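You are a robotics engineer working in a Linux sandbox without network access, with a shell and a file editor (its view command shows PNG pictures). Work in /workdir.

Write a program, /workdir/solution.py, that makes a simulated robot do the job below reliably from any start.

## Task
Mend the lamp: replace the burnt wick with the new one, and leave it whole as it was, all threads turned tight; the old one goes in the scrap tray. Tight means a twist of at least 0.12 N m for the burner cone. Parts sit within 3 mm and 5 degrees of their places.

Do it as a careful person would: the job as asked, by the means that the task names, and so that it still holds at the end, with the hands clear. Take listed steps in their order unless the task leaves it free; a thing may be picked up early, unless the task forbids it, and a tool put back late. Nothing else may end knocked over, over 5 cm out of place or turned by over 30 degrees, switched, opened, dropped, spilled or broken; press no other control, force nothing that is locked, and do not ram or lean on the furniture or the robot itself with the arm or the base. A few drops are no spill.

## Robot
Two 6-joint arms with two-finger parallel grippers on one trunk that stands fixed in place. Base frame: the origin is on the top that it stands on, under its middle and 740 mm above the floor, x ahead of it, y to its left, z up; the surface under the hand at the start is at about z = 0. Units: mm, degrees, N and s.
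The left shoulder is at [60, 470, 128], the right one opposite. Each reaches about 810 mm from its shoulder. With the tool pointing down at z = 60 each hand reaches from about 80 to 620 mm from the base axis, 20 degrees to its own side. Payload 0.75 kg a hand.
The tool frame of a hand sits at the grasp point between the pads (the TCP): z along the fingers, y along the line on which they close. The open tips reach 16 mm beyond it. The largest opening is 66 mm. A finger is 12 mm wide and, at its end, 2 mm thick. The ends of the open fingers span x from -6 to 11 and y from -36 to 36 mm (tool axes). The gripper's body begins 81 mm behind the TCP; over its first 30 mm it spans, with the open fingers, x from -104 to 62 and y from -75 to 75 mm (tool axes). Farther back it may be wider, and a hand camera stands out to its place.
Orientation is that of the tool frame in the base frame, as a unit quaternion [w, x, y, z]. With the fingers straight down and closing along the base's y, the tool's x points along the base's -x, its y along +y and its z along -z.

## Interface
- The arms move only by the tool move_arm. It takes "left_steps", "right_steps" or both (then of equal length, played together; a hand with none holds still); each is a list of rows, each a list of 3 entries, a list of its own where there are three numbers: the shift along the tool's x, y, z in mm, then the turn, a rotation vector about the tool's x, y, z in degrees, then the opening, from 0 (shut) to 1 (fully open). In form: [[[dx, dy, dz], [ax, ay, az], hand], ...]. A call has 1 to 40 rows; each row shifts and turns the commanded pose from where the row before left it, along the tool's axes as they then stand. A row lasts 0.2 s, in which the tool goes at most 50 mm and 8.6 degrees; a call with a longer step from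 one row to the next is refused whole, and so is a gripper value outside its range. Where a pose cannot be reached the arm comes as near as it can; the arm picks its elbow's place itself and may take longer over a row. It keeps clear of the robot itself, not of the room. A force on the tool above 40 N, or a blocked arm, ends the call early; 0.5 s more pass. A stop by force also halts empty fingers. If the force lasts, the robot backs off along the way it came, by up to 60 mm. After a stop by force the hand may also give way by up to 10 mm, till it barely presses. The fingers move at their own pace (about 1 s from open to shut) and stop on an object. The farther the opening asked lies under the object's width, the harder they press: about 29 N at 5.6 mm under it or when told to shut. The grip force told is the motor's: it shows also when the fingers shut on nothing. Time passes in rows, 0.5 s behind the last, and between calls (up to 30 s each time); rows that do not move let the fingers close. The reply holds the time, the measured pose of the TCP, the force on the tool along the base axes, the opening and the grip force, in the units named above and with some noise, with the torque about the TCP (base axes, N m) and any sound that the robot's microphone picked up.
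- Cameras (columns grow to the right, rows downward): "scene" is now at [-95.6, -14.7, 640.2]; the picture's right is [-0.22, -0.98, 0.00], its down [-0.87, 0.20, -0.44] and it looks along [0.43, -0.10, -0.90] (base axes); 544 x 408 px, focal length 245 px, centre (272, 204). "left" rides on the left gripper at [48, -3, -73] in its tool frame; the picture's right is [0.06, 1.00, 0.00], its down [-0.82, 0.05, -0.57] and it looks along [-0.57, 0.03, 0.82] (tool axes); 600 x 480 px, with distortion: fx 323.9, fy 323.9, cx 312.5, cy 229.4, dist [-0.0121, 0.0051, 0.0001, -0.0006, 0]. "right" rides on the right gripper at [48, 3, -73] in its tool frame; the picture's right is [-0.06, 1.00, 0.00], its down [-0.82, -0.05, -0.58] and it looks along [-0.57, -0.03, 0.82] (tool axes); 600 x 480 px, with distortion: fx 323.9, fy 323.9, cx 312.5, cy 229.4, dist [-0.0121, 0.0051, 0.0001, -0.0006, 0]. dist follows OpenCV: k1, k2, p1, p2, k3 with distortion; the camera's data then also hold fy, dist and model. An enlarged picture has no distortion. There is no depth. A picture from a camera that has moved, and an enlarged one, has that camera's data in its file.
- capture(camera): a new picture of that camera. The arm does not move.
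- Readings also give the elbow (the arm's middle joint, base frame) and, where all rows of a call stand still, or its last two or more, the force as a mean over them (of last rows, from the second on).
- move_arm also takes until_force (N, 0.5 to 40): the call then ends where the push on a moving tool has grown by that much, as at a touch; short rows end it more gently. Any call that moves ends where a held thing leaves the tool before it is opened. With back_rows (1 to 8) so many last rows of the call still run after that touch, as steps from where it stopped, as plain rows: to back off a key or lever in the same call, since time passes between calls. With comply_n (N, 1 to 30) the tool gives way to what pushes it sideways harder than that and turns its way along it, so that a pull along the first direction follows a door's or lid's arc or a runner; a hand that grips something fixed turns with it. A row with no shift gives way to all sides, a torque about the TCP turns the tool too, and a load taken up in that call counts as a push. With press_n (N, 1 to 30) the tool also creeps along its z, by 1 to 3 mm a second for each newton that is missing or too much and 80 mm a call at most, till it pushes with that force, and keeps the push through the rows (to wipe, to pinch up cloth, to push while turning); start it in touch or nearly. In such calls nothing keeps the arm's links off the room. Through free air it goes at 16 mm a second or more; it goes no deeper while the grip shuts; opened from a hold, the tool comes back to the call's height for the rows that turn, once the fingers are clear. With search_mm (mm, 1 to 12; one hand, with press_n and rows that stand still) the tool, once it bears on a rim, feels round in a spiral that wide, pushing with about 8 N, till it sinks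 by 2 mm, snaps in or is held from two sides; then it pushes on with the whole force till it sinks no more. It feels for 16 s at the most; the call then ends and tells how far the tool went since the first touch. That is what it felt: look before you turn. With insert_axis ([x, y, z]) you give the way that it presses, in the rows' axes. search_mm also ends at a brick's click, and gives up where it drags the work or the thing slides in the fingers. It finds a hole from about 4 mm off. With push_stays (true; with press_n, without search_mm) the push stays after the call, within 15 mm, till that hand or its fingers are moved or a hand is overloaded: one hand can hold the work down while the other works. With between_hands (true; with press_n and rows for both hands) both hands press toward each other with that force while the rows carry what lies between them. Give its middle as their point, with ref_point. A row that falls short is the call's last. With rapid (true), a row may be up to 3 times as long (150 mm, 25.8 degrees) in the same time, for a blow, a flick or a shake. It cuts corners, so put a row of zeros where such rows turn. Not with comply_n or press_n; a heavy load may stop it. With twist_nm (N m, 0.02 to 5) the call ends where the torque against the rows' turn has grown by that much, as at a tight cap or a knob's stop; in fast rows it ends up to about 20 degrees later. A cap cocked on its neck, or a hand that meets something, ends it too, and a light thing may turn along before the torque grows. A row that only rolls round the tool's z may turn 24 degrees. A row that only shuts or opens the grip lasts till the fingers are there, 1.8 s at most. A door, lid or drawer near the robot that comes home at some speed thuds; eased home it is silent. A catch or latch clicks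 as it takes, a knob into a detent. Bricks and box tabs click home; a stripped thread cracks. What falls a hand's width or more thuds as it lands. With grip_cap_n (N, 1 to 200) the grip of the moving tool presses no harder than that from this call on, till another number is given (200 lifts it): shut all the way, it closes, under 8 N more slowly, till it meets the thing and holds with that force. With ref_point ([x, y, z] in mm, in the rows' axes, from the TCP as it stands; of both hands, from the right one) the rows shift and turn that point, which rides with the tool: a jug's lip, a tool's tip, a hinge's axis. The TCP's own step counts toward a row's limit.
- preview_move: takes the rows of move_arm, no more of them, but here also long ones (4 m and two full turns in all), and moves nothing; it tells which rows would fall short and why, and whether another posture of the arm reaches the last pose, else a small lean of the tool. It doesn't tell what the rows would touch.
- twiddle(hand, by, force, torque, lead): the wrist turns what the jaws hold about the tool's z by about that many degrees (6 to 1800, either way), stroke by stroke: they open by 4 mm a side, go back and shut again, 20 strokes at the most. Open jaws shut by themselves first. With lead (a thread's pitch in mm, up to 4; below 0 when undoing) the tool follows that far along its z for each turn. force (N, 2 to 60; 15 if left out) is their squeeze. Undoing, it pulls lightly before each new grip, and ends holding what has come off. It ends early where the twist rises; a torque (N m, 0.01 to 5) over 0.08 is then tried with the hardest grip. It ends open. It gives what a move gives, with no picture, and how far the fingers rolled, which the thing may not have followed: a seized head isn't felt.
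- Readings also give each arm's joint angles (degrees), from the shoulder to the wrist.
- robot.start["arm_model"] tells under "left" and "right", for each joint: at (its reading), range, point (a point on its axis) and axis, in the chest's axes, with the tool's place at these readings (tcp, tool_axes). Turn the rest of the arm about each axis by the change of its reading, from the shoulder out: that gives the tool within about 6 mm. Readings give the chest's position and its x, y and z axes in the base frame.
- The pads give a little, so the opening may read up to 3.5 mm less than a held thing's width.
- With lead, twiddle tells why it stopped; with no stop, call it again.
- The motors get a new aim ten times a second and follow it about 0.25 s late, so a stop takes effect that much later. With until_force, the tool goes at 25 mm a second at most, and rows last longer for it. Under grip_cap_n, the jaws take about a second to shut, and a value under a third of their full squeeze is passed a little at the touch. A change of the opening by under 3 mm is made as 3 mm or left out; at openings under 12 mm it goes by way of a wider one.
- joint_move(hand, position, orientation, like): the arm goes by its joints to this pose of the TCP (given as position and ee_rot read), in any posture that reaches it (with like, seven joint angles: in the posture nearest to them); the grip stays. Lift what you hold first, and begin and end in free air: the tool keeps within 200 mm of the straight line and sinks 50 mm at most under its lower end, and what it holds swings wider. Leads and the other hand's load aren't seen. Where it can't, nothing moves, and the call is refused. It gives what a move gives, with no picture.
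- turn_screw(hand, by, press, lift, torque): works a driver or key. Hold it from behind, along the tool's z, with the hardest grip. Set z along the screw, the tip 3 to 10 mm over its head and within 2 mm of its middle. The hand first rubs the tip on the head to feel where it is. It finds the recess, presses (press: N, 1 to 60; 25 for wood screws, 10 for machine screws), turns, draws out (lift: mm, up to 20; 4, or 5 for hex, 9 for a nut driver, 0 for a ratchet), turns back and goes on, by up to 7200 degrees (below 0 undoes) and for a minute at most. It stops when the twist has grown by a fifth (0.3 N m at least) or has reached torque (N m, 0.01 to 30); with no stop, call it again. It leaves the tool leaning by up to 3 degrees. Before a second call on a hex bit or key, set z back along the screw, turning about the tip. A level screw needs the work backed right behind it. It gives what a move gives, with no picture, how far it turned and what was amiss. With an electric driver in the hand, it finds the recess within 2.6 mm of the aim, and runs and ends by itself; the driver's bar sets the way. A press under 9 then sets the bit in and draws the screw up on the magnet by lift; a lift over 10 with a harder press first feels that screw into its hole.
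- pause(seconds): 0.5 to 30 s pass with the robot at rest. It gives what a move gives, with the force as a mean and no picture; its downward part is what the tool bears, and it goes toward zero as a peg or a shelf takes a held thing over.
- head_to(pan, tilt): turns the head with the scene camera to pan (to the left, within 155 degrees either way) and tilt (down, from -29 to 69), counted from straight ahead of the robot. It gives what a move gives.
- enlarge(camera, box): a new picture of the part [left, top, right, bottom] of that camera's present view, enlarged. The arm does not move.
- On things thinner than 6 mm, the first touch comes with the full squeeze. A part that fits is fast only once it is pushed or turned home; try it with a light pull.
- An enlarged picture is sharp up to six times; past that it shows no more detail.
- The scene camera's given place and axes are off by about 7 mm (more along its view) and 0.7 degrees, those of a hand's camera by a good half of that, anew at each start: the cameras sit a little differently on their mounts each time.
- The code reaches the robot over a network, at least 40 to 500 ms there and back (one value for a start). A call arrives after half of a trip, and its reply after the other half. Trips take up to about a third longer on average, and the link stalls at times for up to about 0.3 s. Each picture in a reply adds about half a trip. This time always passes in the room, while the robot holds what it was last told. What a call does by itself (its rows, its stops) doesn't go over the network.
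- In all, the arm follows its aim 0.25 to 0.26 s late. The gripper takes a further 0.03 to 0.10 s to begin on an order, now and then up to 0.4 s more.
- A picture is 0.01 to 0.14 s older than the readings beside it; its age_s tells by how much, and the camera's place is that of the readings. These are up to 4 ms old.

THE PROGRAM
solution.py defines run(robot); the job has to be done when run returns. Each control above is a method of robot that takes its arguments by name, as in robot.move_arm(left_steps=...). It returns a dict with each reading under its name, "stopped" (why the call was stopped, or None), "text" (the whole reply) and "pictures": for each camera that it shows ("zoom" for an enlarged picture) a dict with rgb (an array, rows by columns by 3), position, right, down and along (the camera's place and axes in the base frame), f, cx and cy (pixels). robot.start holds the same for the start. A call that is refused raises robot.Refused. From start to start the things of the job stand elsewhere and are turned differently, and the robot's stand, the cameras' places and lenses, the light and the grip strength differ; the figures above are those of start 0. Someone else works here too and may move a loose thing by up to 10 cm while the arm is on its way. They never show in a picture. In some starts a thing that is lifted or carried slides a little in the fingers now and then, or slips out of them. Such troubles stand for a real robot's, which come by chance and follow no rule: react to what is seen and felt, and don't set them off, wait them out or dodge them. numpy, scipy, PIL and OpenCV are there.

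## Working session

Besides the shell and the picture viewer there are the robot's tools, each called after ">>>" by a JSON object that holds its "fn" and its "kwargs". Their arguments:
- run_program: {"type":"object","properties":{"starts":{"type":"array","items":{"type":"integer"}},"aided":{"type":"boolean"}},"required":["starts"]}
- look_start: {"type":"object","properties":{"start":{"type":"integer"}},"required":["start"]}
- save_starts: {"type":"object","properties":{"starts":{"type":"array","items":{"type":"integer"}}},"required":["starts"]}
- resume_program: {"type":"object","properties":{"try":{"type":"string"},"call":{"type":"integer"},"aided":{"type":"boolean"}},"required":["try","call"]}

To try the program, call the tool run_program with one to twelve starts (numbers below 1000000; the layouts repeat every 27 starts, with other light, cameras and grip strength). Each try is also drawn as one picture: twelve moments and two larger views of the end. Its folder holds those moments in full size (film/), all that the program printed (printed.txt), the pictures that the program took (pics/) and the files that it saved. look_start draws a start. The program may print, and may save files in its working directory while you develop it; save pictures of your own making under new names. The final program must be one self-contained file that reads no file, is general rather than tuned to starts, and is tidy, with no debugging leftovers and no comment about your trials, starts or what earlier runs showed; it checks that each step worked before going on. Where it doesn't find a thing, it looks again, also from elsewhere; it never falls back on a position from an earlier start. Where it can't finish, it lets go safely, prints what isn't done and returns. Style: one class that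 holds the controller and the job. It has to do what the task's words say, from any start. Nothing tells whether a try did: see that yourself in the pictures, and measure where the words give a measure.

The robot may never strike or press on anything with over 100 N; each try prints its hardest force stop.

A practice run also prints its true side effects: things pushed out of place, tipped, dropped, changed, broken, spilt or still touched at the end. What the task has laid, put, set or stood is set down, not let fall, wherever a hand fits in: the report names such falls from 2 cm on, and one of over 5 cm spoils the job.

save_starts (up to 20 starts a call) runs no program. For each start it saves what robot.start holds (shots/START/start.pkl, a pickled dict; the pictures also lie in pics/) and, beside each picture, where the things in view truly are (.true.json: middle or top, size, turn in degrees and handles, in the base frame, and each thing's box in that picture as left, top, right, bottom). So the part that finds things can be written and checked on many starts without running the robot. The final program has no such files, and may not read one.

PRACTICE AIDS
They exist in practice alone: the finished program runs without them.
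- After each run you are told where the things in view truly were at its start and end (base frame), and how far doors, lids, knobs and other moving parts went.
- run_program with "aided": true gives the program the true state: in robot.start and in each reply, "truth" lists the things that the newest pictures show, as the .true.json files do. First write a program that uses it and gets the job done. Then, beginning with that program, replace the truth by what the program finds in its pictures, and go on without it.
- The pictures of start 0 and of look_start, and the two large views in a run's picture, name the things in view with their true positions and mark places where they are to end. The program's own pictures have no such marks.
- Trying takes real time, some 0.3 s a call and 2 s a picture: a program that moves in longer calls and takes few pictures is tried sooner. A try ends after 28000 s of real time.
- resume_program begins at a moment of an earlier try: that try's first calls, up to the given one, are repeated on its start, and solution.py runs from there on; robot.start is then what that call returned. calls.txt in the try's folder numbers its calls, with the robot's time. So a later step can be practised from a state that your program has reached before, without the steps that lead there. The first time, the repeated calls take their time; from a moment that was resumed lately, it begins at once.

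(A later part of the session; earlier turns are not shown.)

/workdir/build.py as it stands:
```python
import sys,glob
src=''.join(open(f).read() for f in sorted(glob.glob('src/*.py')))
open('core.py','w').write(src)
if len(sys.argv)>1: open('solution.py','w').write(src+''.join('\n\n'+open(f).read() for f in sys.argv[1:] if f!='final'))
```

```bash
cd /workdir && cat src/d_plan.py; sed -n 1,250p src/e_job.py
```

```text
    # ---------------------------------------------------------------- planning

    def hand_points(self, hand, opening):
        """Points on the fingers, the gripper's body and what it holds, in the tool frame."""
        points = [(x, side * (opening / 2 + y), 16.7 - depth)
                  for depth, side in product((0, 6, 14, 24, 36, 50, 65, 80), (1, -1))
                  for x, y in product((-2 - 0.17 * depth, 9 + 0.23 * depth), (0, 2 + 0.3 * depth))]
        for x, y, z in product(np.linspace(-104, 62, 7), np.linspace(-75, 75, 7), (-81, -111, -160)):
            if z == -81 or abs(y) == 75 or abs(x + 21) == 83:
                rounded = 110 / max(np.hypot(x, y), 110)
                points.append((x * rounded, y * rounded, z))
        if self.held(hand):
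            point, axes = self.local_pose(self.held(hand))
            points += [point + axes @ (r * np.cos(angle), r * np.sin(angle), z)
                       for r, z in self.bands(self.held(hand))[0].reshape(-1, 2)[::3]
                       for angle in np.radians(np.arange(0, 360, 45))]
        return np.array(points)

    def distance(self, name, points):
        """About how far points are from a thing; below zero inside it or under an overhang."""
        point, axes = self.pose(name)
        x, y, z = np.moveaxis((points - point) @ axes, -1, 0)
        if name in FACES:
            half, (y0, z0), (y1, z1), _ = FACES[name][0]
            above = ((z - z0) * (y1 - y0) - (y - y0) * (z1 - z0)) / np.hypot(y1 - y0, z1 - z0)
            return np.max([np.abs(x) - half, y0 - y, y - y1, z - z1, above], axis=0)
        radius, nearest = np.hypot(x, y), np.inf
        for r0, z0, r1, z1 in self.bands(name)[0]:
            if z1 > z0:
                nearest = np.minimum(nearest, np.maximum(radius - max(r0, r1), np.maximum(-z, z - z1)))
        return nearest

    def room(self, points, ignore=()):
        """How far points are from the robot's trunk and from all that stands on the table."""
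        x, y, z = np.moveaxis(points, -1, 0)
        gaps = [np.hypot(x - MAST_TOP[0] * z / MAST_TOP[2], y) - 25, np.maximum(np.hypot(x, y) - 55, z - 105)]
        gaps += [np.maximum(np.hypot(x - at[0], y - at[1]) - 110, z - at[2]) for at in self.shoulder.values()]
        gaps += [self.distance(name, points) for name, thing in self.things.items() if not thing.hand and name not in ignore]
        return np.min(gaps, axis=0)

    def clearance(self, hand, joints, opening, ignore=()):
        """Least room round the arm, its hand and its load, for arrays of joint readings.

        The table counts for the gripper's body, and for all of the hand unless it is ignored.
        """
        elbow, wrist, point, axes = self.links(hand, joints + self.offsets(hand))
        own = self.hand_points(hand, opening)
        points = point[..., None, :] + own @ np.swapaxes(axes, -1, -2)
        share = np.linspace(0, 1, 7)[:, None]
        arm = np.concatenate([elbow[..., None, :] + share * (end - elbow)[..., None, :]
                              for end in (wrist, (elbow + self.shoulder[hand]) / 2)], axis=-2)
        low = points[..., own[:, 2] < -80 if "table" in ignore else slice(None), 2]
        return np.min([self.room(points, ignore).min(-1), self.room(arm, ignore).min(-1) - 45, low.min(-1)], axis=0)

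    def choose(self, hand, points, axes, rises, opening, ignore, costs=0.0):
        """Cost and index of the best of some tool poses, from which the tool must also rise so far."""
        joints = self.joints_for(hand, points[:, None] + np.outer(rises, UP), axes[:, None])
        slack = np.minimum(joints - JOINT_LOW, JOINT_HIGH - joints)
        cramped = np.maximum(1 - slack / (20, 8, 45, 40, 8, 20), 0) ** 2
        costs = costs + 4 * cramped.sum(-1).max(-1) + np.abs(joints[:, 0]) @ (0, 0, 0, 0.01, 0, 0.003)
        costs = np.where(self.within_range(joints).all(1), costs, np.inf)
        best = np.inf, 0
        for index in np.argsort(costs):
            if costs[index] >= best[0]:
                break
            room = self.clearance(hand, joints[index], opening, ignore).min()
            if room > 3:
                best = min(best, (costs[index] + 5 * max(1 - room / 25, 0) ** 2, index))
        return best

    def travel(self, hand, goal):
        """Go to joint readings by the quickest way that keeps clear of everything."""
        start, detours = self.joints[hand], []
        for joints in (start, goal):
            point, axes = self.tool(hand, joints)
            raised = self.joints_for(hand, point + np.outer((30, 70, 120, 180, 250), UP), axes)
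            drawn_in = [np.r_[joints[0], arm, joints[5]] for arm in ((-27, 90, 0, 117), (-5, 70, 0, 115))]
            swung_ahead = [np.r_[share * joints[0], joints[1:]] for share in (0.88, 0.72)]
            detours.append([joints, *raised[self.within_range(raised)], *drawn_in, *swung_ahead])
        ways = [self.through([start, first, second, goal]) for first, second in product(*detours)]
        best = np.inf, None
        for path in sorted(ways, key=len):
            if len(path) < best[0]:
                room = self.clearance(hand, np.vstack([start, path]), self.width(hand))
                points = self.tool(hand, np.vstack([start, path]))[0]
                wanted = np.min([room[end] + 0.3 * np.linalg.norm(points - points[end], axis=1) for end in (0, -1)], axis=0)
                if room.min() > min(room[0], room[-1], 10) - 3:
                    best = min(best, (len(path) + 2 * np.max(np.minimum(wanted, 30) - room), path), key=lambda way: way[0])
        if best[1] is None:
            raise RuntimeError(f"the {hand} hand finds no clear way")
        if not self.follow(hand, best[1]):
            raise LookupError("lamp", f"or something else has stopped the {hand} hand")

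    def through(self, corners):
        """Joint readings, row by row, along straight legs between corners."""
        legs = [a + np.outer(self.easing(np.abs((b - a) / JOINT_PACE).max()), b - a)
                for a, b in zip(corners, corners[1:]) if np.abs(b - a).max() > 1e-6]
        return np.vstack(legs or corners[-1:])

    def go(self, hand, point, axes):
        """Travel to a true pose, after the other arm has got out of the way."""
        for other in set(HANDS) - {hand}:
            self.stow(other)
        self.travel(hand, self.joints_for(hand, point, axes))

    def lookout(self, hand, inward, reach=180, height=360):
        """Joint readings for looking over the table from a waist turned inward by so much."""
        heading = -inward if hand == "left" else inward
        point = self.shoulder[hand] * (1, 1, 0) + self.about(2, heading) @ (reach, 0, height)
        return self.joints_for(hand, point, self.pointing_down(heading))

    def stow(self, hand):
        if abs(self.tool(hand)[0][1]) < 380 or self.tool(hand)[0][2] < 300:
            self.travel(hand, self.lookout(hand, 20))

    # ----------------------------------------------------------------- finding

    def survey(self):
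        """Views of the whole table, from the scene camera and from each free hand."""
        views = []
        for hand in HANDS:
            self.stow(hand)
        for hand in HANDS:
            if not self.held(hand):
                self.fingers(hand, FULL_OPENING)
                for inward in (35, 65, 90) if hand == "left" else (65, 90):
                    self.travel(hand, self.lookout(hand, inward))
                    views.append(self.snap(hand))
        return views + [self.snap("scene")]

    def stances(self, name, lying=False):
        """The heights and axes in which a thing may rest on the table."""
        if name in FACES:
            yaws = range(-140, -39, 10) if name == "leaflet" else range(0, 180, 12)
            return [(0, self.about(2, yaw)) for yaw in yaws]
        if lying:
            return [(self.foot_height(name, LYING[name]), self.about(2, yaw) @ self.about(1, LYING[name]))
                    for yaw in range(0, 360, 20)]
        return [(0, np.eye(3))]

    def foot_height(self, name, tilt):
        """How high the middle of a part's foot is when the part touches the ground at a tilt."""
        r, z = self.bands(name)[0].reshape(-1, 2).T
        angle = np.radians(tilt)[..., None]
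        return np.max(r * np.sin(angle) - z * np.cos(angle), axis=-1)

    def find(self, name, views):
        """Seek a thing in views, rather upright than lying, and keep its pose; tell whether it was found."""
        found = self.search(views, name, self.stances(name), CELL.get(name, 120))
        if name in LYING and (not found or found[0][0] < 0.8):
            found += self.search(views, name, self.stances(name, True), 160)
        score, pose = max(found, key=lambda each: each[0] + 0.12 * each[1][1][2, 2], default=(0, None))
        if score < 0.6:
            return False
        self.put(name, *pose, sigma=(25, 25, 0.1, 0.05, 0.05, 5))
        for view in sorted(views, key=lambda view: self.off_centre(view, pose[0] + 50 * UP)):
            self.measure(view, name, 6 + view.focal[0] * self.wobble(view), loose=(0,) * 6, least=0.45)
        return True

    def off_centre(self, view, point):
        """The angle between a camera's line of sight and a point."""
        eye, axes = self.eye(view)
        return np.arccos((point - eye) @ axes[:, 2] / np.linalg.norm(point - eye))

    def look_around(self, names):
        """Find things, looking again from other places if one does not show."""
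        views, reaches = self.survey(), [400, 320]
        for name in names:
            while not self.find(name, views):
                if not reaches:
                    if name in BYSTANDERS:
                        break
                    raise RuntimeError(f"the {name} is nowhere to be seen")
                reach = reaches.pop()
                for hand in HANDS:
                    if not self.held(hand):
                        for inward in (50, 85):
                            self.travel(hand, self.lookout(hand, inward, reach, 320))
                            views.append(self.snap(hand))
                        self.stow(hand)

    def check_load(self, hand):
        """See how a hand holds its load and return the view."""
        view = self.snap(hand)
        self.measure(view, self.held(hand), 25, loose=(3, 0, 6, 0, 3, 0))
        return view

    def sight(self, hand, name, radius=25):
        """Measure a thing with a hand's camera and return the view.

        The cone looks much alike whichever way it rests, so it takes a good match to count as upright.
        """
        view, lies = self.snap(hand), self.lies(name)
        least = 0.45 if name == "cone" and not lies else 0.23
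        if not self.measure(view, name, radius, (15, 15, 0, 0, 0, 10 * lies), least):
            raise LookupError(name, "is not where it was")
        return view

    def pinpoint(self, hand, name):
        """Like sight, for the lamp or the tray, which a hand may see some way off from where other cameras did."""
        view, slot, merits = self.snap(hand), self.slot[name][:2], {}
        believed, loose = self.state[slot], (15, 15, 0, 0, 0, 10 * (name == "tray"))
        for shift in product(range(-44, 45, 22), repeat=2):
            self.state[slot] = believed + shift
            found = self.best_fit(view, name, 24, loose)
            if found and found.merit > 0.29:
                merits[shift] = found.merit + 0.02 * (shift == (0, 0))
        shift = max(merits, key=merits.get, default=(0, 0))
        self.state[slot] = believed + shift
        self.doubt(name, shift)
        if not merits or not self.measure(view, name, 24, loose):
            raise LookupError(name, "is not where it was")
        return view

    def study_load(self, hand, point, axes):
        """Check the load at a tool pose beside this one, where the bare table is behind it."""
        foot = self.local_pose(self.held(hand))[0]
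        sight = axes @ (foot - self.mount[hand][0])
        shifts = np.vstack([self.about(2, np.arange(0, 360, 20)) @ (radius, 0, 0) for radius in (80, 130)])
        points, feet = point + shifts, point + shifts + axes @ foot
        behind = feet + np.multiply.outer(np.linspace(0, 1, 7), sight * feet[0, 2] / -sight[2])[:, None]
        crowded = np.maximum(np.linspace(45, 75, 7)[:, None] - self.room(behind), 0)
        costs = 0.1 * crowded.mean(0) + 0.2 * crowded.max(0) + 0.01 * np.linalg.norm(shifts, axis=1)
        cost, index = self.choose(hand, points, np.array([axes] * len(points)), (0,), self.width(hand), (), costs)
        self.go(hand, points[index] if cost < np.inf else point, axes)
        self.check_load(hand)

    def face(self, hand, name):
        """Go to where a thing is in plain view of a hand's camera; tell whether the hand reaches."""
        height = 190 if name == "tray" else self.top(name) + (90 if name == "lamp" else 45)
        back, height = (210, 250) if self.held(hand) == "shade" else (15, height)
        heading, lean, farther = np.reshape(np.meshgrid(range(0, 360, 15), (0, -15, 15, -30, 30), (0, 50, 100)), (3, -1))
        axes = self.pointing_down(heading, lean)
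        points = self.middle(name) + axes @ (back, 0, -height) - farther[:, None] * axes[..., 2]
        cost, index = self.choose(hand, points, axes, (0,), self.width(hand), (), 0.1 * (np.abs(lean) + farther))
        if cost < np.inf:
            self.go(hand, points[index], axes[index])
        return cost < np.inf

    def examine(self, name):
        """Look at a part that may have fallen from close by, where it shows which way it stands or lies."""
        middle, reach = self.middle(name), self.top(name) / 2 + 20
        hands = sorted(HANDS, key=lambda hand: np.linalg.norm(middle - self.shoulder[hand]))
        hand = next((hand for hand in hands if not self.held(hand) and self.face(hand, name)), None)
        if hand:
            view, area = self.snap(hand), [(at - reach, at + reach) for at in middle[:2]]
            found = self.search([view], name, self.stances(name), reach / 2, area)
            found += self.search([view], name, self.stances(name, True), 2 * reach / 3, area)
            if name == "cone":
                found += self.search([view], name, [(self.top(name), self.about(1, 180))], reach / 3, area)
            score, pose = max(found, key=lambda each: each[0], default=(0, None))
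            if score < 0.3:
                raise LookupError(name, "is not where it was")
            self.put(name, *pose, sigma=(10, 10, 0.1, 0.05, 0.05, 5))
            self.measure(view, name, 10, loose=(0,) * 6)

    def sits(self, view, name):
        """Whether a view shows a part upright in its seat; if it is there at all, it counts as on the lamp."""
        others = [other for other in self.on_lamp if other != name]
        self.stack(others + [name])
        self.measure(view, "lamp", 40)
        self.stack(others)
        self.put(name, *self.seat_pose(name), sigma=(0,) * 6)
        found = self.best_fit(view, name, 12, (1.5, 1.5, 1.5, 1.5, 1.5, 0))
        del self.things[name]
        if not found or found.merit < 0.23:
            return False
        self.stack(others + [name])
        return np.linalg.norm(found.state[self.slot[name]][3:5]) < PARTS[name].tilt

    def in_tray(self, hand, name):
        """Whether a hand's camera, brought over the tray, shows a part in it.

        The tray's dark walls look somewhat like the burnt wick, so near them a better match is needed.
        """
        if not self.face(hand, "tray"):
            return False
        view = self.pinpoint(hand, "tray")
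        stances = [(height + TRAY_FLOOR, axes) for lying in (True, False) for height, axes in self.stances(name, lying)]
        found = self.search([view], name, stances, 120, [(middle - 60, middle + 60) for middle in self.where("tray")[:2]])
        for score, (point, axes) in found:
            inside = -self.distance("tray", (point + self.top(name) / 2 * axes[:, 2]) * (1, 1, 0))
            if inside > 3 and score > (0.42 if inside > 18 else 0.55):
                return True
        return False

    def middle(self, name):
        """The spot of the table under the middle of a thing."""
        point, axes = self.pose(name)
        return (point + (self.top(name) / 2 if name in PARTS else 0) * axes[:, 2]) * (1, 1, 0)

    def lies(self, name):
        return self.pose(name)[1][2, 2] < 0.7

    # ---------------------------------------------------------------- handling

    def stack(self, parts):
        """Record which parts are on the lamp; they are seen as one thing with it."""
        self.on_lamp = parts
        self.shapes["lamp"] = PROFILES["lamp"] + [[(r, z + PARTS[name].seat, surface) for r, z, surface in line]
                                                  for name in parts for line in PROFILES[name]]

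    def top(self, name):
        return self.bands(name)[0][:, 1::2].max()

    def top_without(self, name):
        """Height of the lamp without one of its parts."""
        return max([134] + [PARTS[other].seat + self.top(other) for other in self.on_lamp if other != name])

    def seat_pose(self, name):
        return self.where("lamp") + PARTS[name].seat * UP, np.eye(3)

    def part_pose(self, name):
        return self.seat_pose(name) if name in self.on_lamp else self.pose(name)

    def grasp_point(self, name, axes, pose=None):
        """Where the grasp point of a tool with these axes has to be to grip a part."""
        point, own_axes = pose or self.part_pose(name)
        pad = (2, 0, 14) if own_axes[2, 2] < 0.7 else (0, 0, 10) if name == "cone" else (2, 0, 10)
        return point + PARTS[name].grip * own_axes[:, 2] - axes @ pad

    def plan_grasp(self, hand, name, lean, support):
        """The best grasp of a part with the fingers at an angle to its axis, and how far to rise before and after."""
        point, own_axes = self.seat_pose(name) if support == "lamp" else self.pose(name)
        axes = own_axes @ self.pointing_down(np.arange(0, 360, 15), lean)
        slant = np.degrees(np.arccos(-axes[:, 2, 2].clip(-1, 1)))
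        costs = 0.03 * (abs(lean) + slant) + 5 * (abs(lean) > 60)
        costs[(np.abs(axes[:, 2, 1]) > 0.05) | (slant > 50) | (slant > 1) * (name == "cone" and own_axes[2, 2] > 0.7)] = np.inf
        points = self.grasp_point(name, axes, (point, own_axes))
        top = max(point[2] + self.top(name) * own_axes[2, 2], self.top_without(name) * (support == "lamp"))
        hover = max(top + 33 - points[0, 2], 40)
        lift = max(hover, (self.top_without(name) + 12 - point[2]) * (support == "lamp"))
        cost, index = self.choose(hand, points, axes, (0, hover, lift), PARTS[name].width + 24, (support, "table"), costs)
        return SimpleNamespace(cost=cost, hand=hand, axes=axes[index], hover=hover, lift=lift, support=support)

    def best_grasp(self, name, wanted, place):
        """The best grasp by either hand, seeing to it that a part for the lamp can be put on as it is held."""
        grasps = []
        for hand, lean in product([self.lamp_hand] if name in self.on_lamp else HANDS, LEANS):
            grasp = self.plan_grasp(hand, name, lean, "lamp" if name in self.on_lamp else name)
            if place == "lamp" and grasp.cost < np.inf:
                grasp.cost += min(self.plan_grasp(hand, name, lean, "lamp").cost if hand == wanted else np.inf, 8)
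            else:
                grasp.cost += 8 * (hand != wanted)
            grasps.append(grasp)
        return min(grasps, key=lambda grasp: grasp.cost)

    def close_on(self, name, grasp):
        """Look at a part from above, go down round it and shut the fingers."""
        hand, axes, part = grasp.hand, grasp.axes, PARTS[name]
        self.fingers(hand, FULL_OPENING)
        self.go(hand, self.grasp_point(name, axes) + grasp.hover * UP, axes)
        self.sight(hand, grasp.support, 70)
        self.move(hand, self.grasp_point(name, axes) + grasp.hover * UP, axes, within=2)
        self.sight(hand, grasp.support)
        self.fingers(hand, part.width + 24)
        self.move(hand, self.grasp_point(name, axes), axes, step=8, within=1.2)
        self.measure(self.snap(hand), grasp.support, 12)
        self.squeeze(hand, name)

    def squeeze(self, hand, name):
        self.relax(hand)
        if abs(self.fingers(hand, 0, grip_cap_n=PARTS[name].squeeze) - PARTS[name].width + 1) > 4.5:
            raise LookupError(name, "has been missed by the fingers")
```

```bash
cd /workdir && sed -n 251,620p src/e_job.py
```

```text
    def pick(self, name, grasp):
        """Take a part up and tell which hand holds it."""
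        if grasp.cost == np.inf:
            raise RuntimeError(f"no hand can get at the {name}")
        hand = grasp.hand
        raised = 0.0
        if name == "cone" and name in self.on_lamp:
            raised = self.unscrew(grasp)
        else:
            self.close_on(name, grasp)
        (point, axes), (tool_point, tool_axes) = self.part_pose(name), self.tool(hand)
        point = point + raised * UP
        grip = (point + PARTS[name].grip * axes[:, 2] - tool_point) @ tool_axes * (1, 0, 1)
        along = axes[:, 2] @ tool_axes
        axes = self.about(1, np.degrees(np.arctan2(along[0], along[2])))
        self.put(name, grip - PARTS[name].grip * axes[:, 2], axes, hand, sigma=(0.8, 0.2, 1.5, 0.3, 0.5, 0))
        self.stack([other for other in self.on_lamp if other != name])
        self.doubt("lamp", (1, 1))
        self.move(hand, tool_point + (grasp.lift - raised) * UP, grasp.axes, step=10)
        return hand

    def tool_for(self, hand, foot, axes):
        """Tool poses at which the held part has its foot and axes so."""
        point, own_axes = self.local_pose(self.held(hand))
        tool_axes = axes @ own_axes.T
        return foot - tool_axes @ point, tool_axes

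    def release(self, hand, name, rise):
        """Open the fingers on a part, a little higher up if they are caught, and draw the hand up."""
        width = PARTS[name].width
        self.relax(hand)
        self.things.pop(self.held(hand), None)
        for _ in range(4):
            if self.fingers(hand, width + 16) > width + 10:
                break
            self.fingers(hand, width + 1)
            self.rise(hand, 4, step=2)
        self.rise(hand, rise, step=8)
        self.fingers(hand, FULL_OPENING)

    def free_spots(self, name, hands, wanted_room):
        """Spots on the table for a part, and what speaks against each."""
        spots = np.array([(x, y, 0.0) for x in range(20, 381, 20) for y in range(-340, 341, 20)])
        room = self.room(spots + 10 * UP) - self.bands(name)[0][:, 0::2].max()
        costs = 0.1 * np.maximum(wanted_room - room, 0) + 0.003 * np.linalg.norm(spots - self.where("lamp"), axis=1)
        for other in self.things.keys() & {"lamp", "tray", "new wick", "cone"} - {name}:
            needed = 170 if name == "chimney" or other == "lamp" else 110
            costs += 0.04 * np.maximum(needed - np.linalg.norm(spots - self.where(other), axis=1), 0)
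        for hand in hands:
            costs += 0.02 * np.maximum(np.linalg.norm(spots[:, :2] - self.shoulder[hand][:2], axis=1) - 470, 0)
        best = [index for index in np.argsort(costs) if room[index] > 25][:60]
        return spots[best], costs[best]

    def set_down(self, hand, foot, axes):
        """Lower the held part till it rests at a pose, and let it go."""
        name = self.held(hand)
        point, tool_axes = self.tool_for(hand, foot, axes)
        self.move(hand, point + 10 * UP, tool_axes, step=10)
        self.feel_down(hand, point, tool_axes, 15)
        point = np.r_[self.where(name)[:2], foot[2]]
        self.release(hand, name, 50)
        self.put(name, point, axes, sigma=(2, 2, 0.1, 0.05, 0.05, 0))

    def park(self, hand, name, taker):
        """Stand the held part on a free spot where a hand can take it again.

        A part that is held crosswise is laid down instead, so that it can be gripped at a slant.
        """
        tilt = LYING[name] * 1.0 if self.local_pose(name)[1][2, 2] > -0.4 else 0.0
        spots, costs = self.free_spots(name, {hand, taker}, 130 if tilt else 60)
        spot, yaw, spin = np.reshape(np.meshgrid(range(len(spots)), range(0, 360, 20), (0, 180)[:1 + bool(tilt)]), (3, -1))
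        axes = self.about(2, yaw) @ self.about(1, tilt) @ self.about(2, spin)
        feet = spots[spot] + self.foot_height(name, tilt) * UP
        outward = (feet - self.shoulder[taker]) * (1, 1, 0)
        costs = costs[spot] + 6 * np.abs(np.sum(axes[..., 2] * outward, axis=1)) / np.linalg.norm(outward, axis=1)
        points, tool_axes = self.tool_for(hand, feet, axes)
        cost, index = self.choose(hand, points, tool_axes, (0, 45), PARTS[name].width + 24, ("table",), costs)
        if cost == np.inf:
            raise RuntimeError(f"there is no room to set the {name} down")
        self.go(hand, points[index] + 45 * UP, tool_axes[index])
        self.check_load(hand)
        self.set_down(hand, feet[index], axes[index])
        self.sight(hand, name)

    def scrap(self, hand, name):
        """Lay the held wick in the tray, slanting so that it comes to lie; tell whether the hand reaches."""
        yaw, spin, tilt = np.reshape(np.meshgrid(range(0, 360, 15), (0, 180), (30, 38, 70, LYING[name])), (3, -1))
        axes = self.about(2, yaw) @ self.about(1, tilt) @ self.about(2, spin)
        offsets = self.about(2, yaw) @ (-22, 0, TRAY_FLOOR) + np.outer(self.foot_height(name, tilt), UP)
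        for looked in (False, True):
            points, tool_axes = self.tool_for(hand, self.where("tray") + offsets, axes)
            costs = 0.1 * np.maximum(38 - tilt, 0) + 100 * np.maximum(tool_axes[:, 2, 2] + 0.7, 0)
            cost, index = self.choose(hand, points, tool_axes, (0, 60), 30, ("table", "tray"), costs)
            if cost > 8 + 2 * looked:
                return False
            if not looked:
                self.face(hand, "tray")
                self.check_load(hand)
                self.pinpoint(hand, "tray")
        self.go(hand, points[index] + 60 * UP, tool_axes[index])
        self.set_down(hand, self.where("tray") + offsets[index], axes[index])
        del self.things[name]
        if not self.in_tray(hand, name):
            raise LookupError(name, "does not show in the tray")
        return True

    def plan_seating(self, hand, name, above):
        """How to turn the held part so that the hand can lower it onto the lamp; None if it cannot."""
        if hand != self.lamp_hand or self.local_pose(name)[1][2, 2] > -0.85:
            return None
        spins = self.about(2, np.arange(0, 360, 10))
        points, axes = self.tool_for(hand, self.seat_pose(name)[0], spins)
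        costs = 0.0
        if name == "cone":
            costs = 0.1 * np.abs(self.joints_for(hand, points, axes)[:, 5] - self.stroke_range(hand)[0])
        cost, index = self.choose(hand, points, axes, (0, above), PARTS[name].width + 20, ("lamp",), costs)
        return spins[index] if cost < np.inf else None

    def fit_on(self, hand, name):
        """Put the held part in its seat, trying a little beside if it meets the rim; tell whether this grip will do."""
        part = PARTS[name]
        above = self.top_without(name) + 12 - part.seat
        for attempt in range(7):
            spin = self.plan_seating(hand, name, above)
            if spin is not None:
                if name == "shade":
                    self.face(hand, "lamp")
                    self.pinpoint(hand, "lamp")
                else:
                    self.study_load(hand, *self.tool_for(hand, self.seat_pose(name)[0] + (above + 10) * UP, spin))
                spin = self.plan_seating(hand, name, above)
            if spin is None:
                return False
            if self.seat(hand, name, spin, above, self.about(2, 137 * attempt) @ (0.9 * np.sqrt(attempt), 0, 0)):
                break
        else:
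            return False
        if name == "cone":
            self.screw_on(hand)
        self.release(hand, name, max(self.top_without(name), part.seat + self.top(name)) + 40 - self.tool(hand)[0][2])
        self.doubt("lamp", (1, 1))
        if not self.sits(self.snap(hand), name):
            raise LookupError(name, "does not sit as it should")
        return True

    def seat(self, hand, name, spin, above, aside):
        """Lower the held part toward its seat from so far above; tell whether it went in, else lift it again."""
        part, rest = PARTS[name], THREAD_LENGTH * (name == "cone")

        def pose(height):
            return self.tool_for(hand, self.seat_pose(name)[0] + aside + height * UP, spin)

        tip = self.local_pose(name)[0]
        self.go(hand, *pose(above))
        if name == "shade":
            self.check_load(hand)
        else:
            self.sight(hand, "lamp", 50)
        self.move(hand, *pose(above), step=8, within=1.5, tip=tip)
        self.move(hand, *pose(rest + part.entry + 8), step=8, within=1.0, tip=tip)
        if name == "shade":
            self.measure(self.check_load(hand), "lamp", 30, loose=(3, 3, 0, 0, 0, 0))
        else:
            self.sight(hand, "lamp", 20)
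        self.move(hand, *pose(rest + part.entry + 3), step=8, within=0.7, tip=tip)
        if self.feel_down(hand, *pose(rest), 3 if name == "cone" else 8) < part.gap:
            return True
        self.relax(hand)
        self.move(hand, *pose(above), step=6)
        return False

    # -------------------------------------------------------------- the thread

    def cone_joints(self, hand, height, spin):
        """Joint readings for gripping the cone, so far above its seat, with the wrist at an angle."""
        point = self.where("lamp") + (PARTS["cone"].seat + PARTS["cone"].grip + 10 + height) * UP
        heading = np.degrees(np.arctan2(*(point - self.shoulder[hand])[1::-1]))
        joints = self.joints_for(hand, point, self.pointing_down(heading))
        return joints + np.multiply.outer(spin - joints[5], np.eye(6)[5])

    def stroke_range(self, hand):
        """The widest range through which the wrist can turn over the lamp without meeting anything."""
        spins = np.arange(-150, 151, 10)
        free = self.clearance(hand, self.cone_joints(hand, 0, spins), 50, ("lamp",)) > 3
        runs = np.split(spins, np.flatnonzero(np.diff(free)) + 1)[int(not free[0])::2]
        if not runs:
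            raise RuntimeError("there is no room to turn the cone")
        return max(runs, key=len)[[0, -1]]

    def turn(self, hand, by, press, pace, **options):
        """Turn the gripped cone along its thread, pressing the lamp down so that it does not turn too.

        Tells how far the wrist went, whether it went all the way, and the twist at the end.
        """
        start, (point, axes) = self.joints[hand], self.tool(hand)
        change = self.joints_for(hand, point - THREAD_PITCH * by / 360 * UP, axes) - start + by * np.eye(6)[5]
        lead = self.push_lead(hand, -press * UP)
        self.play(hand, np.array([start + lead] * 2))
        count = int(abs(by) / pace) + 1
        done = self.play(hand, start + lead + np.outer(np.r_[1:count + 1, count, count] / count, change), **options)
        twist = self.reading[hand + "_ft_torque"][2]
        self.relax(hand)
        self.state[self.slot["lamp"][:2]] += (self.tool(hand)[0] - point)[:2]
        self.doubt("lamp", (1, 1))
        return SimpleNamespace(angle=abs(self.joints[hand][5] - start[5]), done=done, twist=twist)

    def regrip(self, hand, height, spin):
        """Let the cone go, turn the wrist back well above it and grip it again."""
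        self.release(hand, "cone", 30)
        self.follow(hand, self.through([self.joints[hand], self.cone_joints(hand, height + 30, spin)]))
        self.sight(hand, "lamp", 60)
        self.fingers(hand, 56)
        self.move(hand, *self.tool(hand, self.cone_joints(hand, height + 25, spin)), step=6)
        self.move(hand, *self.tool(hand, self.cone_joints(hand, height, spin)), step=6, within=1.2)
        self.squeeze(hand, "cone")

    def unscrew(self, grasp):
        """Grip the cone, turn it off its thread and lift it a little; tell how far above its seat it is."""
        hand, needed = grasp.hand, THREAD_ANGLE + 90
        low, high = self.stroke_range(hand)
        grasp.axes = self.tool(hand, self.cone_joints(hand, 0, high))[1]
        self.close_on("cone", grasp)
        turned = self.turn(hand, -40, 6, 4).angle
        while turned < 4 * THREAD_ANGLE:
            turned += self.turn(hand, max(low - self.joints[hand][5], turned - needed), 3, 8).angle
            if turned > needed - 10:
                point, grasp.axes = self.tool(hand)
                self.rise(hand, 10, step=5)
                lamp = self.best_fit(self.snap(hand), "lamp", 25, (3, 3, 10, 0, 0, 0))
                if not lamp or self.pose("lamp", lamp.state)[0][2] < 4:
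                    return THREAD_LENGTH + self.tool(hand)[0][2] - point[2]
                self.move(hand, point, step=3)
                self.relax(hand)
                needed += high - low
            self.regrip(hand, min(THREAD_PITCH * turned / 360, THREAD_LENGTH), high)
        raise RuntimeError("the cone does not come off its thread")

    def screw_on(self, hand):
        """Turn the cone down its thread till it meets its seat, then tighten it."""
        low, high = self.stroke_range(hand)
        turned = 0.0
        del self.things["cone"]
        self.stack(self.on_lamp + ["cone"])
        while turned < 2.5 * THREAD_ANGLE:
            self.regrip(hand, max(THREAD_LENGTH - THREAD_PITCH * turned / 360, 0), low)
            stroke = self.turn(hand, max(high - 20 - self.joints[hand][5], 10), 3, 6, twist_nm=0.1)
            turned += stroke.angle
            if not stroke.done and any(self.turn(hand, by, 5, 2).twist > TIGHT_TWIST for by in (10, 8, 8, 8)):
                if turned < 0.7 * THREAD_ANGLE:
                    raise LookupError("cone", "has jammed on its thread")
                return
        raise LookupError("cone", "does not get tight")

    # ----------------------------------------------------------------- the job

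    def bring(self, name, place):
        """Take a part to the table, the tray or the lamp, by way of the table if it must change hands."""
        wanted, missing = self.lamp_hand, []
        for _ in range(10):
            try:
                while missing:
                    self.recover(missing[-1])
                    missing.pop()
                if name not in self.things and name not in self.on_lamp:
                    if place == "tray" and any(self.in_tray(hand, name) for hand in HANDS):
                        return
                    self.look_around([name])
                    if name in LYING:
                        self.examine(name)
                hand = self.things[name].hand if name in self.things else None
                hand = hand or self.pick(name, self.best_grasp(name, wanted, place))
                if place == "table":
                    return self.park(hand, name, wanted)
                if self.scrap(hand, name) if place == "tray" else self.fit_on(hand, name):
                    return
                if place == "tray":
                    wanted = HANDS[hand == "left"]
                self.park(hand, name, wanted)
            except LookupError as mishap:
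                print("The", *mishap.args)
                missing.append(mishap.args[0])
        raise RuntimeError(f"the {name} could not be brought to the {place}")

    def back_off(self):
        """Free the fingers of what they have not taken hold of, and draw low hands straight up."""
        for hand in HANDS:
            if not self.held(hand):
                self.fingers(hand, self.width(hand) + 20)
            point, axes = self.tool(hand)
            heights = [height for height in (30, 60, 90, 140) if point[2] + height < 330
                       and self.within_range(self.joints_for(hand, point + height * UP, axes))]
            if heights:
                self.rise(hand, heights[-1])

    def recover(self, name):
        """After a mishap, find the lamp or the tray again, or see whether a lost part is in its seat."""
        self.back_off()
        if name == "tray":
            return self.look_around([name])
        if name == "lamp" or name in self.on_lamp:
            self.look_around(["lamp"])
            if self.held(self.lamp_hand) and self.face(self.lamp_hand, "lamp"):
                self.pinpoint(self.lamp_hand, "lamp")
            return
        self.things.pop(name, None)
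        if all(PARTS[other].seat <= PARTS[name].seat for other in self.on_lamp):
            self.fingers(self.lamp_hand, FULL_OPENING)
            self.face(self.lamp_hand, "lamp")
            self.sits(self.snap(self.lamp_hand), name)

    def prepare(self):
        """Learn how the hands' cameras sit, find everything and choose the hand that works on the lamp."""
        self.stack(["burnt wick", "cone", "chimney", "shade"])
        for hand in HANDS:
            if not self.measure(self.view_of(hand, self.robot.start["pictures"][hand]), "fingers", 40):
                self.travel(hand, self.lookout(hand, 35))
                self.measure(self.snap(hand), "fingers", 40)
        self.look_around(["lamp", "leaflet", "tray", "block", "new wick"])
        self.lamp_hand = min(HANDS, key=lambda hand: np.linalg.norm(self.where("lamp") - self.shoulder[hand]))

    def withdraw(self):
        """Set down what the hands still hold and draw them back."""
        self.back_off()
        for hand in HANDS:
            if self.held(hand):
                self.park(hand, self.held(hand), hand)
        for hand in HANDS:
            self.stow(hand)

    def attempt(self, action, *arguments):
        """Do a piece of the job and tell whether it worked."""
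        try:
            action(*arguments)
        except (RuntimeError, LookupError, ValueError, self.robot.Refused) as trouble:
            print("Trouble:", *trouble.args)
            return False
        return True

    def mend(self):
        """Do the steps in order. Only a burnt wick that is lost on its way to the tray does not stop the rest."""
        undone = list(STEPS)
        for name, place in STEPS if self.attempt(self.prepare) else ():
            if self.attempt(self.bring, name, place):
                undone.remove((name, place))
            elif place != "tray" or name in self.on_lamp or not self.attempt(self.withdraw):
                break
        self.attempt(self.withdraw)
        if undone:
            print("Not done:", ", ".join(f"{name} to the {place}" for name, place in undone))
        else:
            print("The lamp is mended and the burnt wick is in the tray.")
```

```bash
cd /workdir && python3 build.py fin.py && python3 -m py_compile solution.py && tail -12 solution.py && grep -n "truth\|open(" solution.py; cat sm.sh; ls runs | tail -3
```

```text
                undone.remove((name, place))
            elif place != "tray" or name in self.on_lamp or not self.attempt(self.withdraw):
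                break
        self.attempt(self.withdraw)
        if undone:
            print("Not done:", ", ".join(f"{name} to the {place}" for name, place in undone))
        else:
            print("The lamp is mended and the burnt wick is in the tray.")


def run(robot):
    LampMender(robot).mend()
#!/bin/bash
# sm.sh RUN : one line per step and mishap
sed -e 's/\[ */[/g; s/  */ /g; s/\. / /g; s/\.\]/]/g' runs/$1/log.txt | awk '
/=====/{printf "\n%s %s>%s:", $2,$4,$NF; next}
/ turn /{match($0,/-> [0-9]+ [A-Z]/); t=substr($0,RSTART+3,RLENGTH-3); match($0,/tw[-0-9.]+/); printf " %s%s", t, (t+0<20? substr($0,RSTART,RLENGTH):""); next}
/SEAT/{printf " %s", ($2=="True"?"IN":"RIM"); next}
/Error/{printf " [%s]", $0; next}
/^ true/{printf "(%s,%s y%d)", $2,$3,$8; next}
/####/{printf " #%s", $3; next}
/ sits /{match($0,/m[-0-9.]+/); s=$0; sub(/.* sits /,"",s); split(s,a," m"); printf " sits:%s m%s", a[1], substr(a[2],1,4); next}
/measure.* NO /{printf " NO:%s(%s)", $9, $11; next}
{f=0}
END{print ""}' | grep -v '^ NO'
028_start7
028_start74
028_start9
```

>>> {"fn": "run_program", "kwargs": {"starts": [100,101,102,103,104,105,106,107,108,109,110,111]}}

```text
start 100: the program ran to its end; ended at 710 s after 396 calls; force stops 0; side effects: none; picture: runs/029_start100/film.png
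truly, at the start (base frame, mm): blue lamp base middle [138.0, 105.0, 67.0], turned -51.0 degrees; new wick middle [272.0, 1.0, 26.0], turned -12.0 degrees; glass chimney middle [138.0, 105.0, 175.0], turned -51.0 degrees; lamp shade middle [138.0, 105.0, 165.0], turned -51.0 degrees; scrap tray top [212.0, -215.0, 4.0], turned -125.0 degrees; leaflet middle [332.0, 464.0, 133.0], turned -77.0 degrees; scrap tray middle [212.0, -215.0, 11.0], turned -125.0 degrees
truly, at the end (base frame, mm): blue lamp base middle [140.0, 111.0, 67.0], turned -58.0 degrees; new wick middle [140.0, 111.0, 126.0], turned -41.0 degrees; glass chimney middle [139.0, 112.0, 175.0], turned -59.0 degrees; lamp shade middle [139.0, 112.0, 165.0], turned -56.0 degrees; burner cone middle [140.0, 111.0, 128.0], turned 94.0 degrees; burnt wick middle [208.0, -189.0, 12.0], turned 71.0 degrees; scrap tray top [212.0, -215.0, 4.0], turned -125.0 degrees; leaflet middle [332.0, 464.0, 133.0], turned -77.0 degrees; scrap tray middle [212.0, -215.0, 11.0], turned -125.0 degrees
The lamp is mended and the burnt wick is in the tray.

start 101: the program ran to its end; ended at 669 s after 416 calls; force stops 0; side effects: none; picture: runs/029_start101/film.png
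truly, at the start (base frame, mm): blue lamp base middle [188.0, -4.0, 67.0], turned -59.0 degrees; new wick middle [173.0, 135.0, 26.0], turned -91.0 degrees; glass chimney middle [188.0, -4.0, 175.0], turned -59.0 degrees; lamp shade middle [188.0, -4.0, 165.0], turned -59.0 degrees; scrap tray top [122.0, -192.0, 4.0], turned -82.0 degrees; scrap tray middle [122.0, -192.0, 11.0], turned -82.0 degrees
truly, at the end (base frame, mm): blue lamp base middle [189.0, -11.0, 67.0], turned -62.0 degrees; new wick middle [188.0, -11.0, 126.0], turned -106.0 degrees; glass chimney middle [189.0, -12.0, 175.0], turned -54.0 degrees; lamp shade middle [190.0, -10.0, 165.0], turned -55.0 degrees; burnt wick middle [118.0, -191.0, 12.0], turned 82.0 degrees; scrap tray top [122.0, -192.0, 4.0], turned -82.0 degrees; leaflet middle [331.0, 515.0, 133.0], turned -86.0 degrees; scrap tray middle [122.0, -192.0, 11.0], turned -82.0 degrees
The lamp is mended and the burnt wick is in the tray.

start 102: the program ran to its end; ended at 743 s after 439 calls; force stops 0; side effects: none; picture: runs/029_start102/film.png
truly, at the start (base frame, mm): blue lamp base middle [121.0, 164.0, 67.0], turned -72.0 degrees; new wick middle [233.0, 49.0, 26.0], turned 55.0 degrees; glass chimney middle [121.0, 164.0, 175.0], turned -72.0 degrees; lamp shade middle [121.0, 164.0, 165.0], turned -72.0 degrees; scrap tray top [5.0, -155.0, 4.0], turned -116.0 degrees; leaflet middle [327.0, 481.0, 133.0], turned -86.0 degrees
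truly, at the end (base frame, mm): blue lamp base middle [117.0, 167.0, 67.0], turned -74.0 degrees; new wick middle [117.0, 167.0, 126.0], turned 40.0 degrees; glass chimney middle [116.0, 167.0, 175.0], turned -76.0 degrees; lamp shade middle [115.0, 168.0, 165.0], turned -63.0 degrees; burner cone middle [117.0, 167.0, 128.0], turned 102.0 degrees; burnt wick middle [25.0, -145.0, 12.0], turned -101.0 degrees; scrap tray top [5.0, -156.0, 4.0], turned -116.0 degrees; leaflet middle [327.0, 481.0, 133.0], turned -86.0 degrees
The lamp is mended and the burnt wick is in the tray.

start 103: the program ran to its end; ended at 859 s after 453 calls; force stops 0; side effects: none; picture: runs/029_start103/film.png
truly, at the start (base frame, mm): blue lamp base middle [65.0, 137.0, 67.0], turned -97.0 degrees; new wick middle [211.0, 74.0, 26.0], turned 94.0 degrees; glass chimney middle [65.0, 137.0, 175.0], turned -97.0 degrees; lamp shade middle [65.0, 137.0, 165.0], turned -97.0 degrees; burner cone middle [65.0, 137.0, 128.0], turned -97.0 degrees; scrap tray top [160.0, -211.0, 4.0], turned 153.0 degrees; leaflet middle [414.0, 407.0, 133.0], turned -109.0 degrees; scrap tray middle [160.0, -211.0, 11.0], turned 153.0 degrees
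truly, at the end (base frame, mm): blue lamp base middle [62.0, 142.0, 67.0], turned -98.0 degrees; new wick middle [62.0, 142.0, 126.0], turned 47.0 degrees; glass chimney middle [63.0, 141.0, 175.0], turned -104.0 degrees; lamp shade middle [63.0, 141.0, 165.0], turned -100.0 degrees; burner cone middle [62.0, 142.0, 128.0], turned 77.0 degrees; burnt wick middle [153.0, -200.0, 12.0], turned 161.0 degrees; scrap tray top [160.0, -211.0, 4.0], turned 153.0 degrees; leaflet middle [414.0, 407.0, 133.0], turned -109.0 degrees; scrap tray middle [160.0, -211.0, 11.0], turned 153.0 degrees
The lamp is mended and the burnt wick is in the tray.

start 104: the program ran to its end; ended at 881 s after 502 calls; force stops 0; side effects: none; picture: runs/029_start104/film.png
truly, at the start (base frame, mm): blue lamp base middle [229.0, 91.0, 67.0], turned -35.0 degrees; new wick middle [114.0, 136.0, 26.0], turned -9.0 degrees; glass chimney middle [229.0, 91.0, 175.0], turned -35.0 degrees; lamp shade middle [229.0, 91.0, 165.0], turned -35.0 degrees; scrap tray top [245.0, -206.0, 4.0], turned -103.0 degrees; leaflet middle [350.0, 428.0, 133.0], turned -91.0 degrees; scrap tray middle [245.0, -206.0, 11.0], turned -103.0 degrees
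truly, at the end (base frame, mm): blue lamp base middle [239.0, 110.0, 67.0], turned -12.0 degrees; new wick middle [239.0, 110.0, 126.0], turned 103.0 degrees; glass chimney middle [238.0, 109.0, 175.0], turned -18.0 degrees; lamp shade middle [238.0, 110.0, 165.0], turned -166.0 degrees; burner cone middle [239.0, 110.0, 128.0], turned -68.0 degrees; burnt wick middle [237.0, -188.0, 12.0], turned 20.0 degrees; scrap tray top [245.0, -206.0, 4.0], turned -103.0 degrees; leaflet middle [350.0, 428.0, 133.0], turned -91.0 degrees; scrap tray middle [245.0, -206.0, 11.0], turned -103.0 degrees
The cone has been missed by the fingers
The lamp is mended and the burnt wick is in the tray.

start 105: the program ran to its end; ended at 428 s after 244 calls; force stops 0; side effects: none; picture: runs/029_start105/film.png
truly, at the start (base frame, mm): blue lamp base middle [56.0, 138.0, 67.0], turned -108.0 degrees; new wick middle [111.0, -9.0, 26.0], turned -105.0 degrees; glass chimney middle [56.0, 138.0, 175.0], turned -108.0 degrees; lamp shade middle [56.0, 138.0, 165.0], turned -108.0 degrees; scrap tray top [220.0, -111.0, 4.0], turned -104.0 degrees; leaflet middle [327.0, 295.0, 133.0], turned -71.0 degrees
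truly, at the end (base frame, mm): blue lamp base middle [56.0, 138.0, 67.0], turned -108.0 degrees; new wick middle [55.0, 138.0, 126.0], turned -105.0 degrees; glass chimney middle [136.0, 276.0, 63.0], turned -77.0 degrees; lamp shade middle [198.0, 77.0, 38.0], turned -98.0 degrees; burner cone middle [118.0, 206.0, 16.0], turned -54.0 degrees; burnt wick middle [213.0, -97.0, 12.0], turned -159.0 degrees; scrap tray top [220.0, -111.0, 4.0], turned -104.0 degrees; leaflet middle [327.0, 295.0, 133.0], turned -71.0 degrees
The cone is not where it was
Trouble: no hand can get at the cone
Not done: cone to the lamp, chimney to the lamp, shade to the lamp

start 106: the program ran to its end; ended at 633 s after 398 calls; force stops 0; side effects: none; picture: runs/029_start106/film.png
truly, at the start (base frame, mm): blue lamp base middle [168.0, 216.0, 67.0], turned -101.0 degrees; new wick middle [125.0, -105.0, 26.0], turned -44.0 degrees; glass chimney middle [168.0, 216.0, 175.0], turned -101.0 degrees; lamp shade middle [168.0, 216.0, 165.0], turned -101.0 degrees; scrap tray top [65.0, -239.0, 4.0], turned -110.0 degrees; leaflet middle [396.0, 444.0, 133.0], turned -77.0 degrees
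truly, at the end (base frame, mm): blue lamp base middle [165.0, 219.0, 67.0], turned -107.0 degrees; new wick middle [165.0, 218.0, 126.0], turned -29.0 degrees; glass chimney middle [164.0, 219.0, 175.0], turned -95.0 degrees; lamp shade middle [163.0, 217.0, 165.0], turned -96.0 degrees; burner cone middle [165.0, 219.0, 128.0], turned 43.0 degrees; burnt wick middle [65.0, -224.0, 12.0], turned 168.0 degrees; scrap tray top [65.0, -239.0, 4.0], turned -110.0 degrees; leaflet middle [396.0, 444.0, 133.0], turned -77.0 degrees; scrap tray middle [65.0, -239.0, 11.0], turned -110.0 degrees
The lamp is mended and the burnt wick is in the tray.

start 107: the program ran to its end; ended at 698 s after 444 calls; force stops 0; side effects: none; picture: runs/029_start107/film.png
truly, at the start (base frame, mm): blue lamp base middle [190.0, 59.0, 67.0], turned -137.0 degrees; new wick middle [177.0, -66.0, 26.0], turned 72.0 degrees; glass chimney middle [190.0, 59.0, 175.0], turned -137.0 degrees; lamp shade middle [190.0, 59.0, 165.0], turned -137.0 degrees; scrap tray top [200.0, -174.0, 4.0], turned -63.0 degrees; scrap tray middle [200.0, -174.0, 11.0], turned -63.0 degrees; leaflet middle [382.0, 422.0, 133.0], turned -77.0 degrees
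truly, at the end (base frame, mm): blue lamp base middle [189.0, 61.0, 67.0], turned -139.0 degrees; new wick middle [189.0, 61.0, 126.0], turned -44.0 degrees; glass chimney middle [189.0, 62.0, 175.0], turned -146.0 degrees; lamp shade middle [188.0, 61.0, 165.0], turned -147.0 degrees; burner cone middle [189.0, 61.0, 128.0], turned 43.0 degrees; burnt wick middle [196.0, -156.0, 12.0], turned -169.0 degrees; scrap tray top [200.0, -174.0, 4.0], turned -63.0 degrees; leaflet middle [382.0, 422.0, 133.0], turned -77.0 degrees; scrap tray middle [200.0, -174.0, 11.0], turned -63.0 degrees
The lamp is mended and the burnt wick is in the tray.

start 108: the program ran to its end; ended at 777 s after 413 calls; force stops 0; side effects: none; picture: runs/029_start108/film.png
truly, at the start (base frame, mm): blue lamp base middle [213.0, 139.0, 67.0], turned -74.0 degrees; new wick middle [212.0, -83.0, 26.0], turned 77.0 degrees; glass chimney middle [213.0, 139.0, 175.0], turned -74.0 degrees; lamp shade middle [213.0, 139.0, 165.0], turned -74.0 degrees; burner cone middle [213.0, 139.0, 128.0], turned -74.0 degrees; scrap tray top [31.0, -156.0, 4.0], turned -64.0 degrees; leaflet middle [300.0, 490.0, 133.0], turned -70.0 degrees
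truly, at the end (base frame, mm): blue lamp base middle [211.0, 143.0, 67.0], turned -75.0 degrees; new wick middle [211.0, 142.0, 126.0], turned 91.0 degrees; glass chimney middle [210.0, 142.0, 175.0], turned -104.0 degrees; lamp shade middle [211.0, 142.0, 165.0], turned -89.0 degrees; burner cone middle [211.0, 143.0, 128.0], turned 82.0 degrees; burnt wick middle [43.0, -150.0, 12.0], turned 70.0 degrees; scrap tray top [31.0, -156.0, 4.0], turned -64.0 degrees; leaflet middle [300.0, 490.0, 133.0], turned -70.0 degrees
The lamp is mended and the burnt wick is in the tray.

start 109: the program ran to its end; ended at 932 s after 474 calls; force stops 0; side effects: none; picture: runs/029_start109/film.png
truly, at the start (base frame, mm): blue lamp base middle [57.0, 189.0, 67.0], turned -103.0 degrees; new wick middle [158.0, 69.0, 26.0], turned 9.0 degrees; glass chimney middle [57.0, 189.0, 175.0], turned -103.0 degrees; lamp shade middle [57.0, 189.0, 165.0], turned -103.0 degrees; scrap tray top [231.0, -233.0, 4.0], turned -129.0 degrees; leaflet middle [333.0, 275.0, 133.0], turned -94.0 degrees; scrap tray middle [231.0, -233.0, 11.0], turned -129.0 degrees
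truly, at the end (base frame, mm): blue lamp base middle [54.0, 193.0, 67.0], turned -108.0 degrees; new wick middle [54.0, 193.0, 126.0], turned -1.0 degrees; glass chimney middle [53.0, 194.0, 175.0], turned -105.0 degrees; lamp shade middle [53.0, 194.0, 165.0], turned -90.0 degrees; burner cone middle [54.0, 193.0, 128.0], turned 54.0 degrees; burnt wick middle [233.0, -231.0, 12.0], turned -123.0 degrees; scrap tray top [231.0, -233.0, 4.0], turned -129.0 degrees; leaflet middle [333.0, 275.0, 133.0], turned -94.0 degrees; scrap tray middle [231.0, -233.0, 11.0], turned -129.0 degrees
The shade has slipped out of the fingers
The lamp is mended and the burnt wick is in the tray.

start 110: the program ran to its end; ended at 915 s after 431 calls; force stops 0; side effects: none; picture: runs/029_start110/film.png
truly, at the start (base frame, mm): blue lamp base middle [104.0, 139.0, 67.0], turned -147.0 degrees; new wick middle [262.0, -55.0, 26.0], turned 27.0 degrees; glass chimney middle [104.0, 139.0, 175.0], turned -147.0 degrees; lamp shade middle [104.0, 139.0, 165.0], turned -147.0 degrees; scrap tray top [40.0, -208.0, 4.0], turned -119.0 degrees; leaflet middle [454.0, 420.0, 133.0], turned -97.0 degrees
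truly, at the end (base frame, mm): blue lamp base middle [102.0, 142.0, 67.0], turned -148.0 degrees; new wick middle [102.0, 142.0, 126.0], turned 20.0 degrees; glass chimney middle [101.0, 142.0, 175.0], turned -168.0 degrees; lamp shade middle [102.0, 143.0, 165.0], turned -155.0 degrees; burner cone middle [102.0, 142.0, 128.0], turned 19.0 degrees; burnt wick middle [40.0, -201.0, 12.0], turned 162.0 degrees; scrap tray top [40.0, -208.0, 4.0], turned -119.0 degrees; leaflet middle [454.0, 420.0, 133.0], turned -97.0 degrees; scrap tray middle [40.0, -208.0, 11.0], turned -119.0 degrees
The shade has slipped out of the fingers
The lamp is mended and the burnt wick is in the tray.

start 111: the program ran to its end; ended at 786 s after 446 calls; force stops 0; side effects: none; picture: runs/029_start111/film.png
truly, at the start (base frame, mm): blue lamp base middle [160.0, 154.0, 67.0], turned -29.0 degrees; new wick middle [121.0, -37.0, 26.0], turned 77.0 degrees; glass chimney middle [160.0, 154.0, 175.0], turned -29.0 degrees; lamp shade middle [160.0, 154.0, 165.0], turned -29.0 degrees; scrap tray top [195.0, -222.0, 4.0], turned -101.0 degrees; leaflet middle [457.0, 319.0, 133.0], turned -102.0 degrees; scrap tray middle [195.0, -222.0, 11.0], turned -101.0 degrees
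truly, at the end (base frame, mm): blue lamp base middle [157.0, 163.0, 67.0], turned -31.0 degrees; new wick middle [157.0, 164.0, 126.0], turned 93.0 degrees; glass chimney middle [157.0, 163.0, 175.0], turned -23.0 degrees; lamp shade middle [157.0, 164.0, 165.0], turned -24.0 degrees; burner cone middle [157.0, 163.0, 128.0], turned 153.0 degrees; burnt wick middle [193.0, -203.0, 12.0], turned -172.0 degrees; scrap tray top [195.0, -222.0, 4.0], turned -101.0 degrees; leaflet middle [457.0, 319.0, 133.0], turned -102.0 degrees; scrap tray middle [195.0, -222.0, 11.0], turned -101.0 degrees
The lamp is mended and the burnt wick is in the tray.
```

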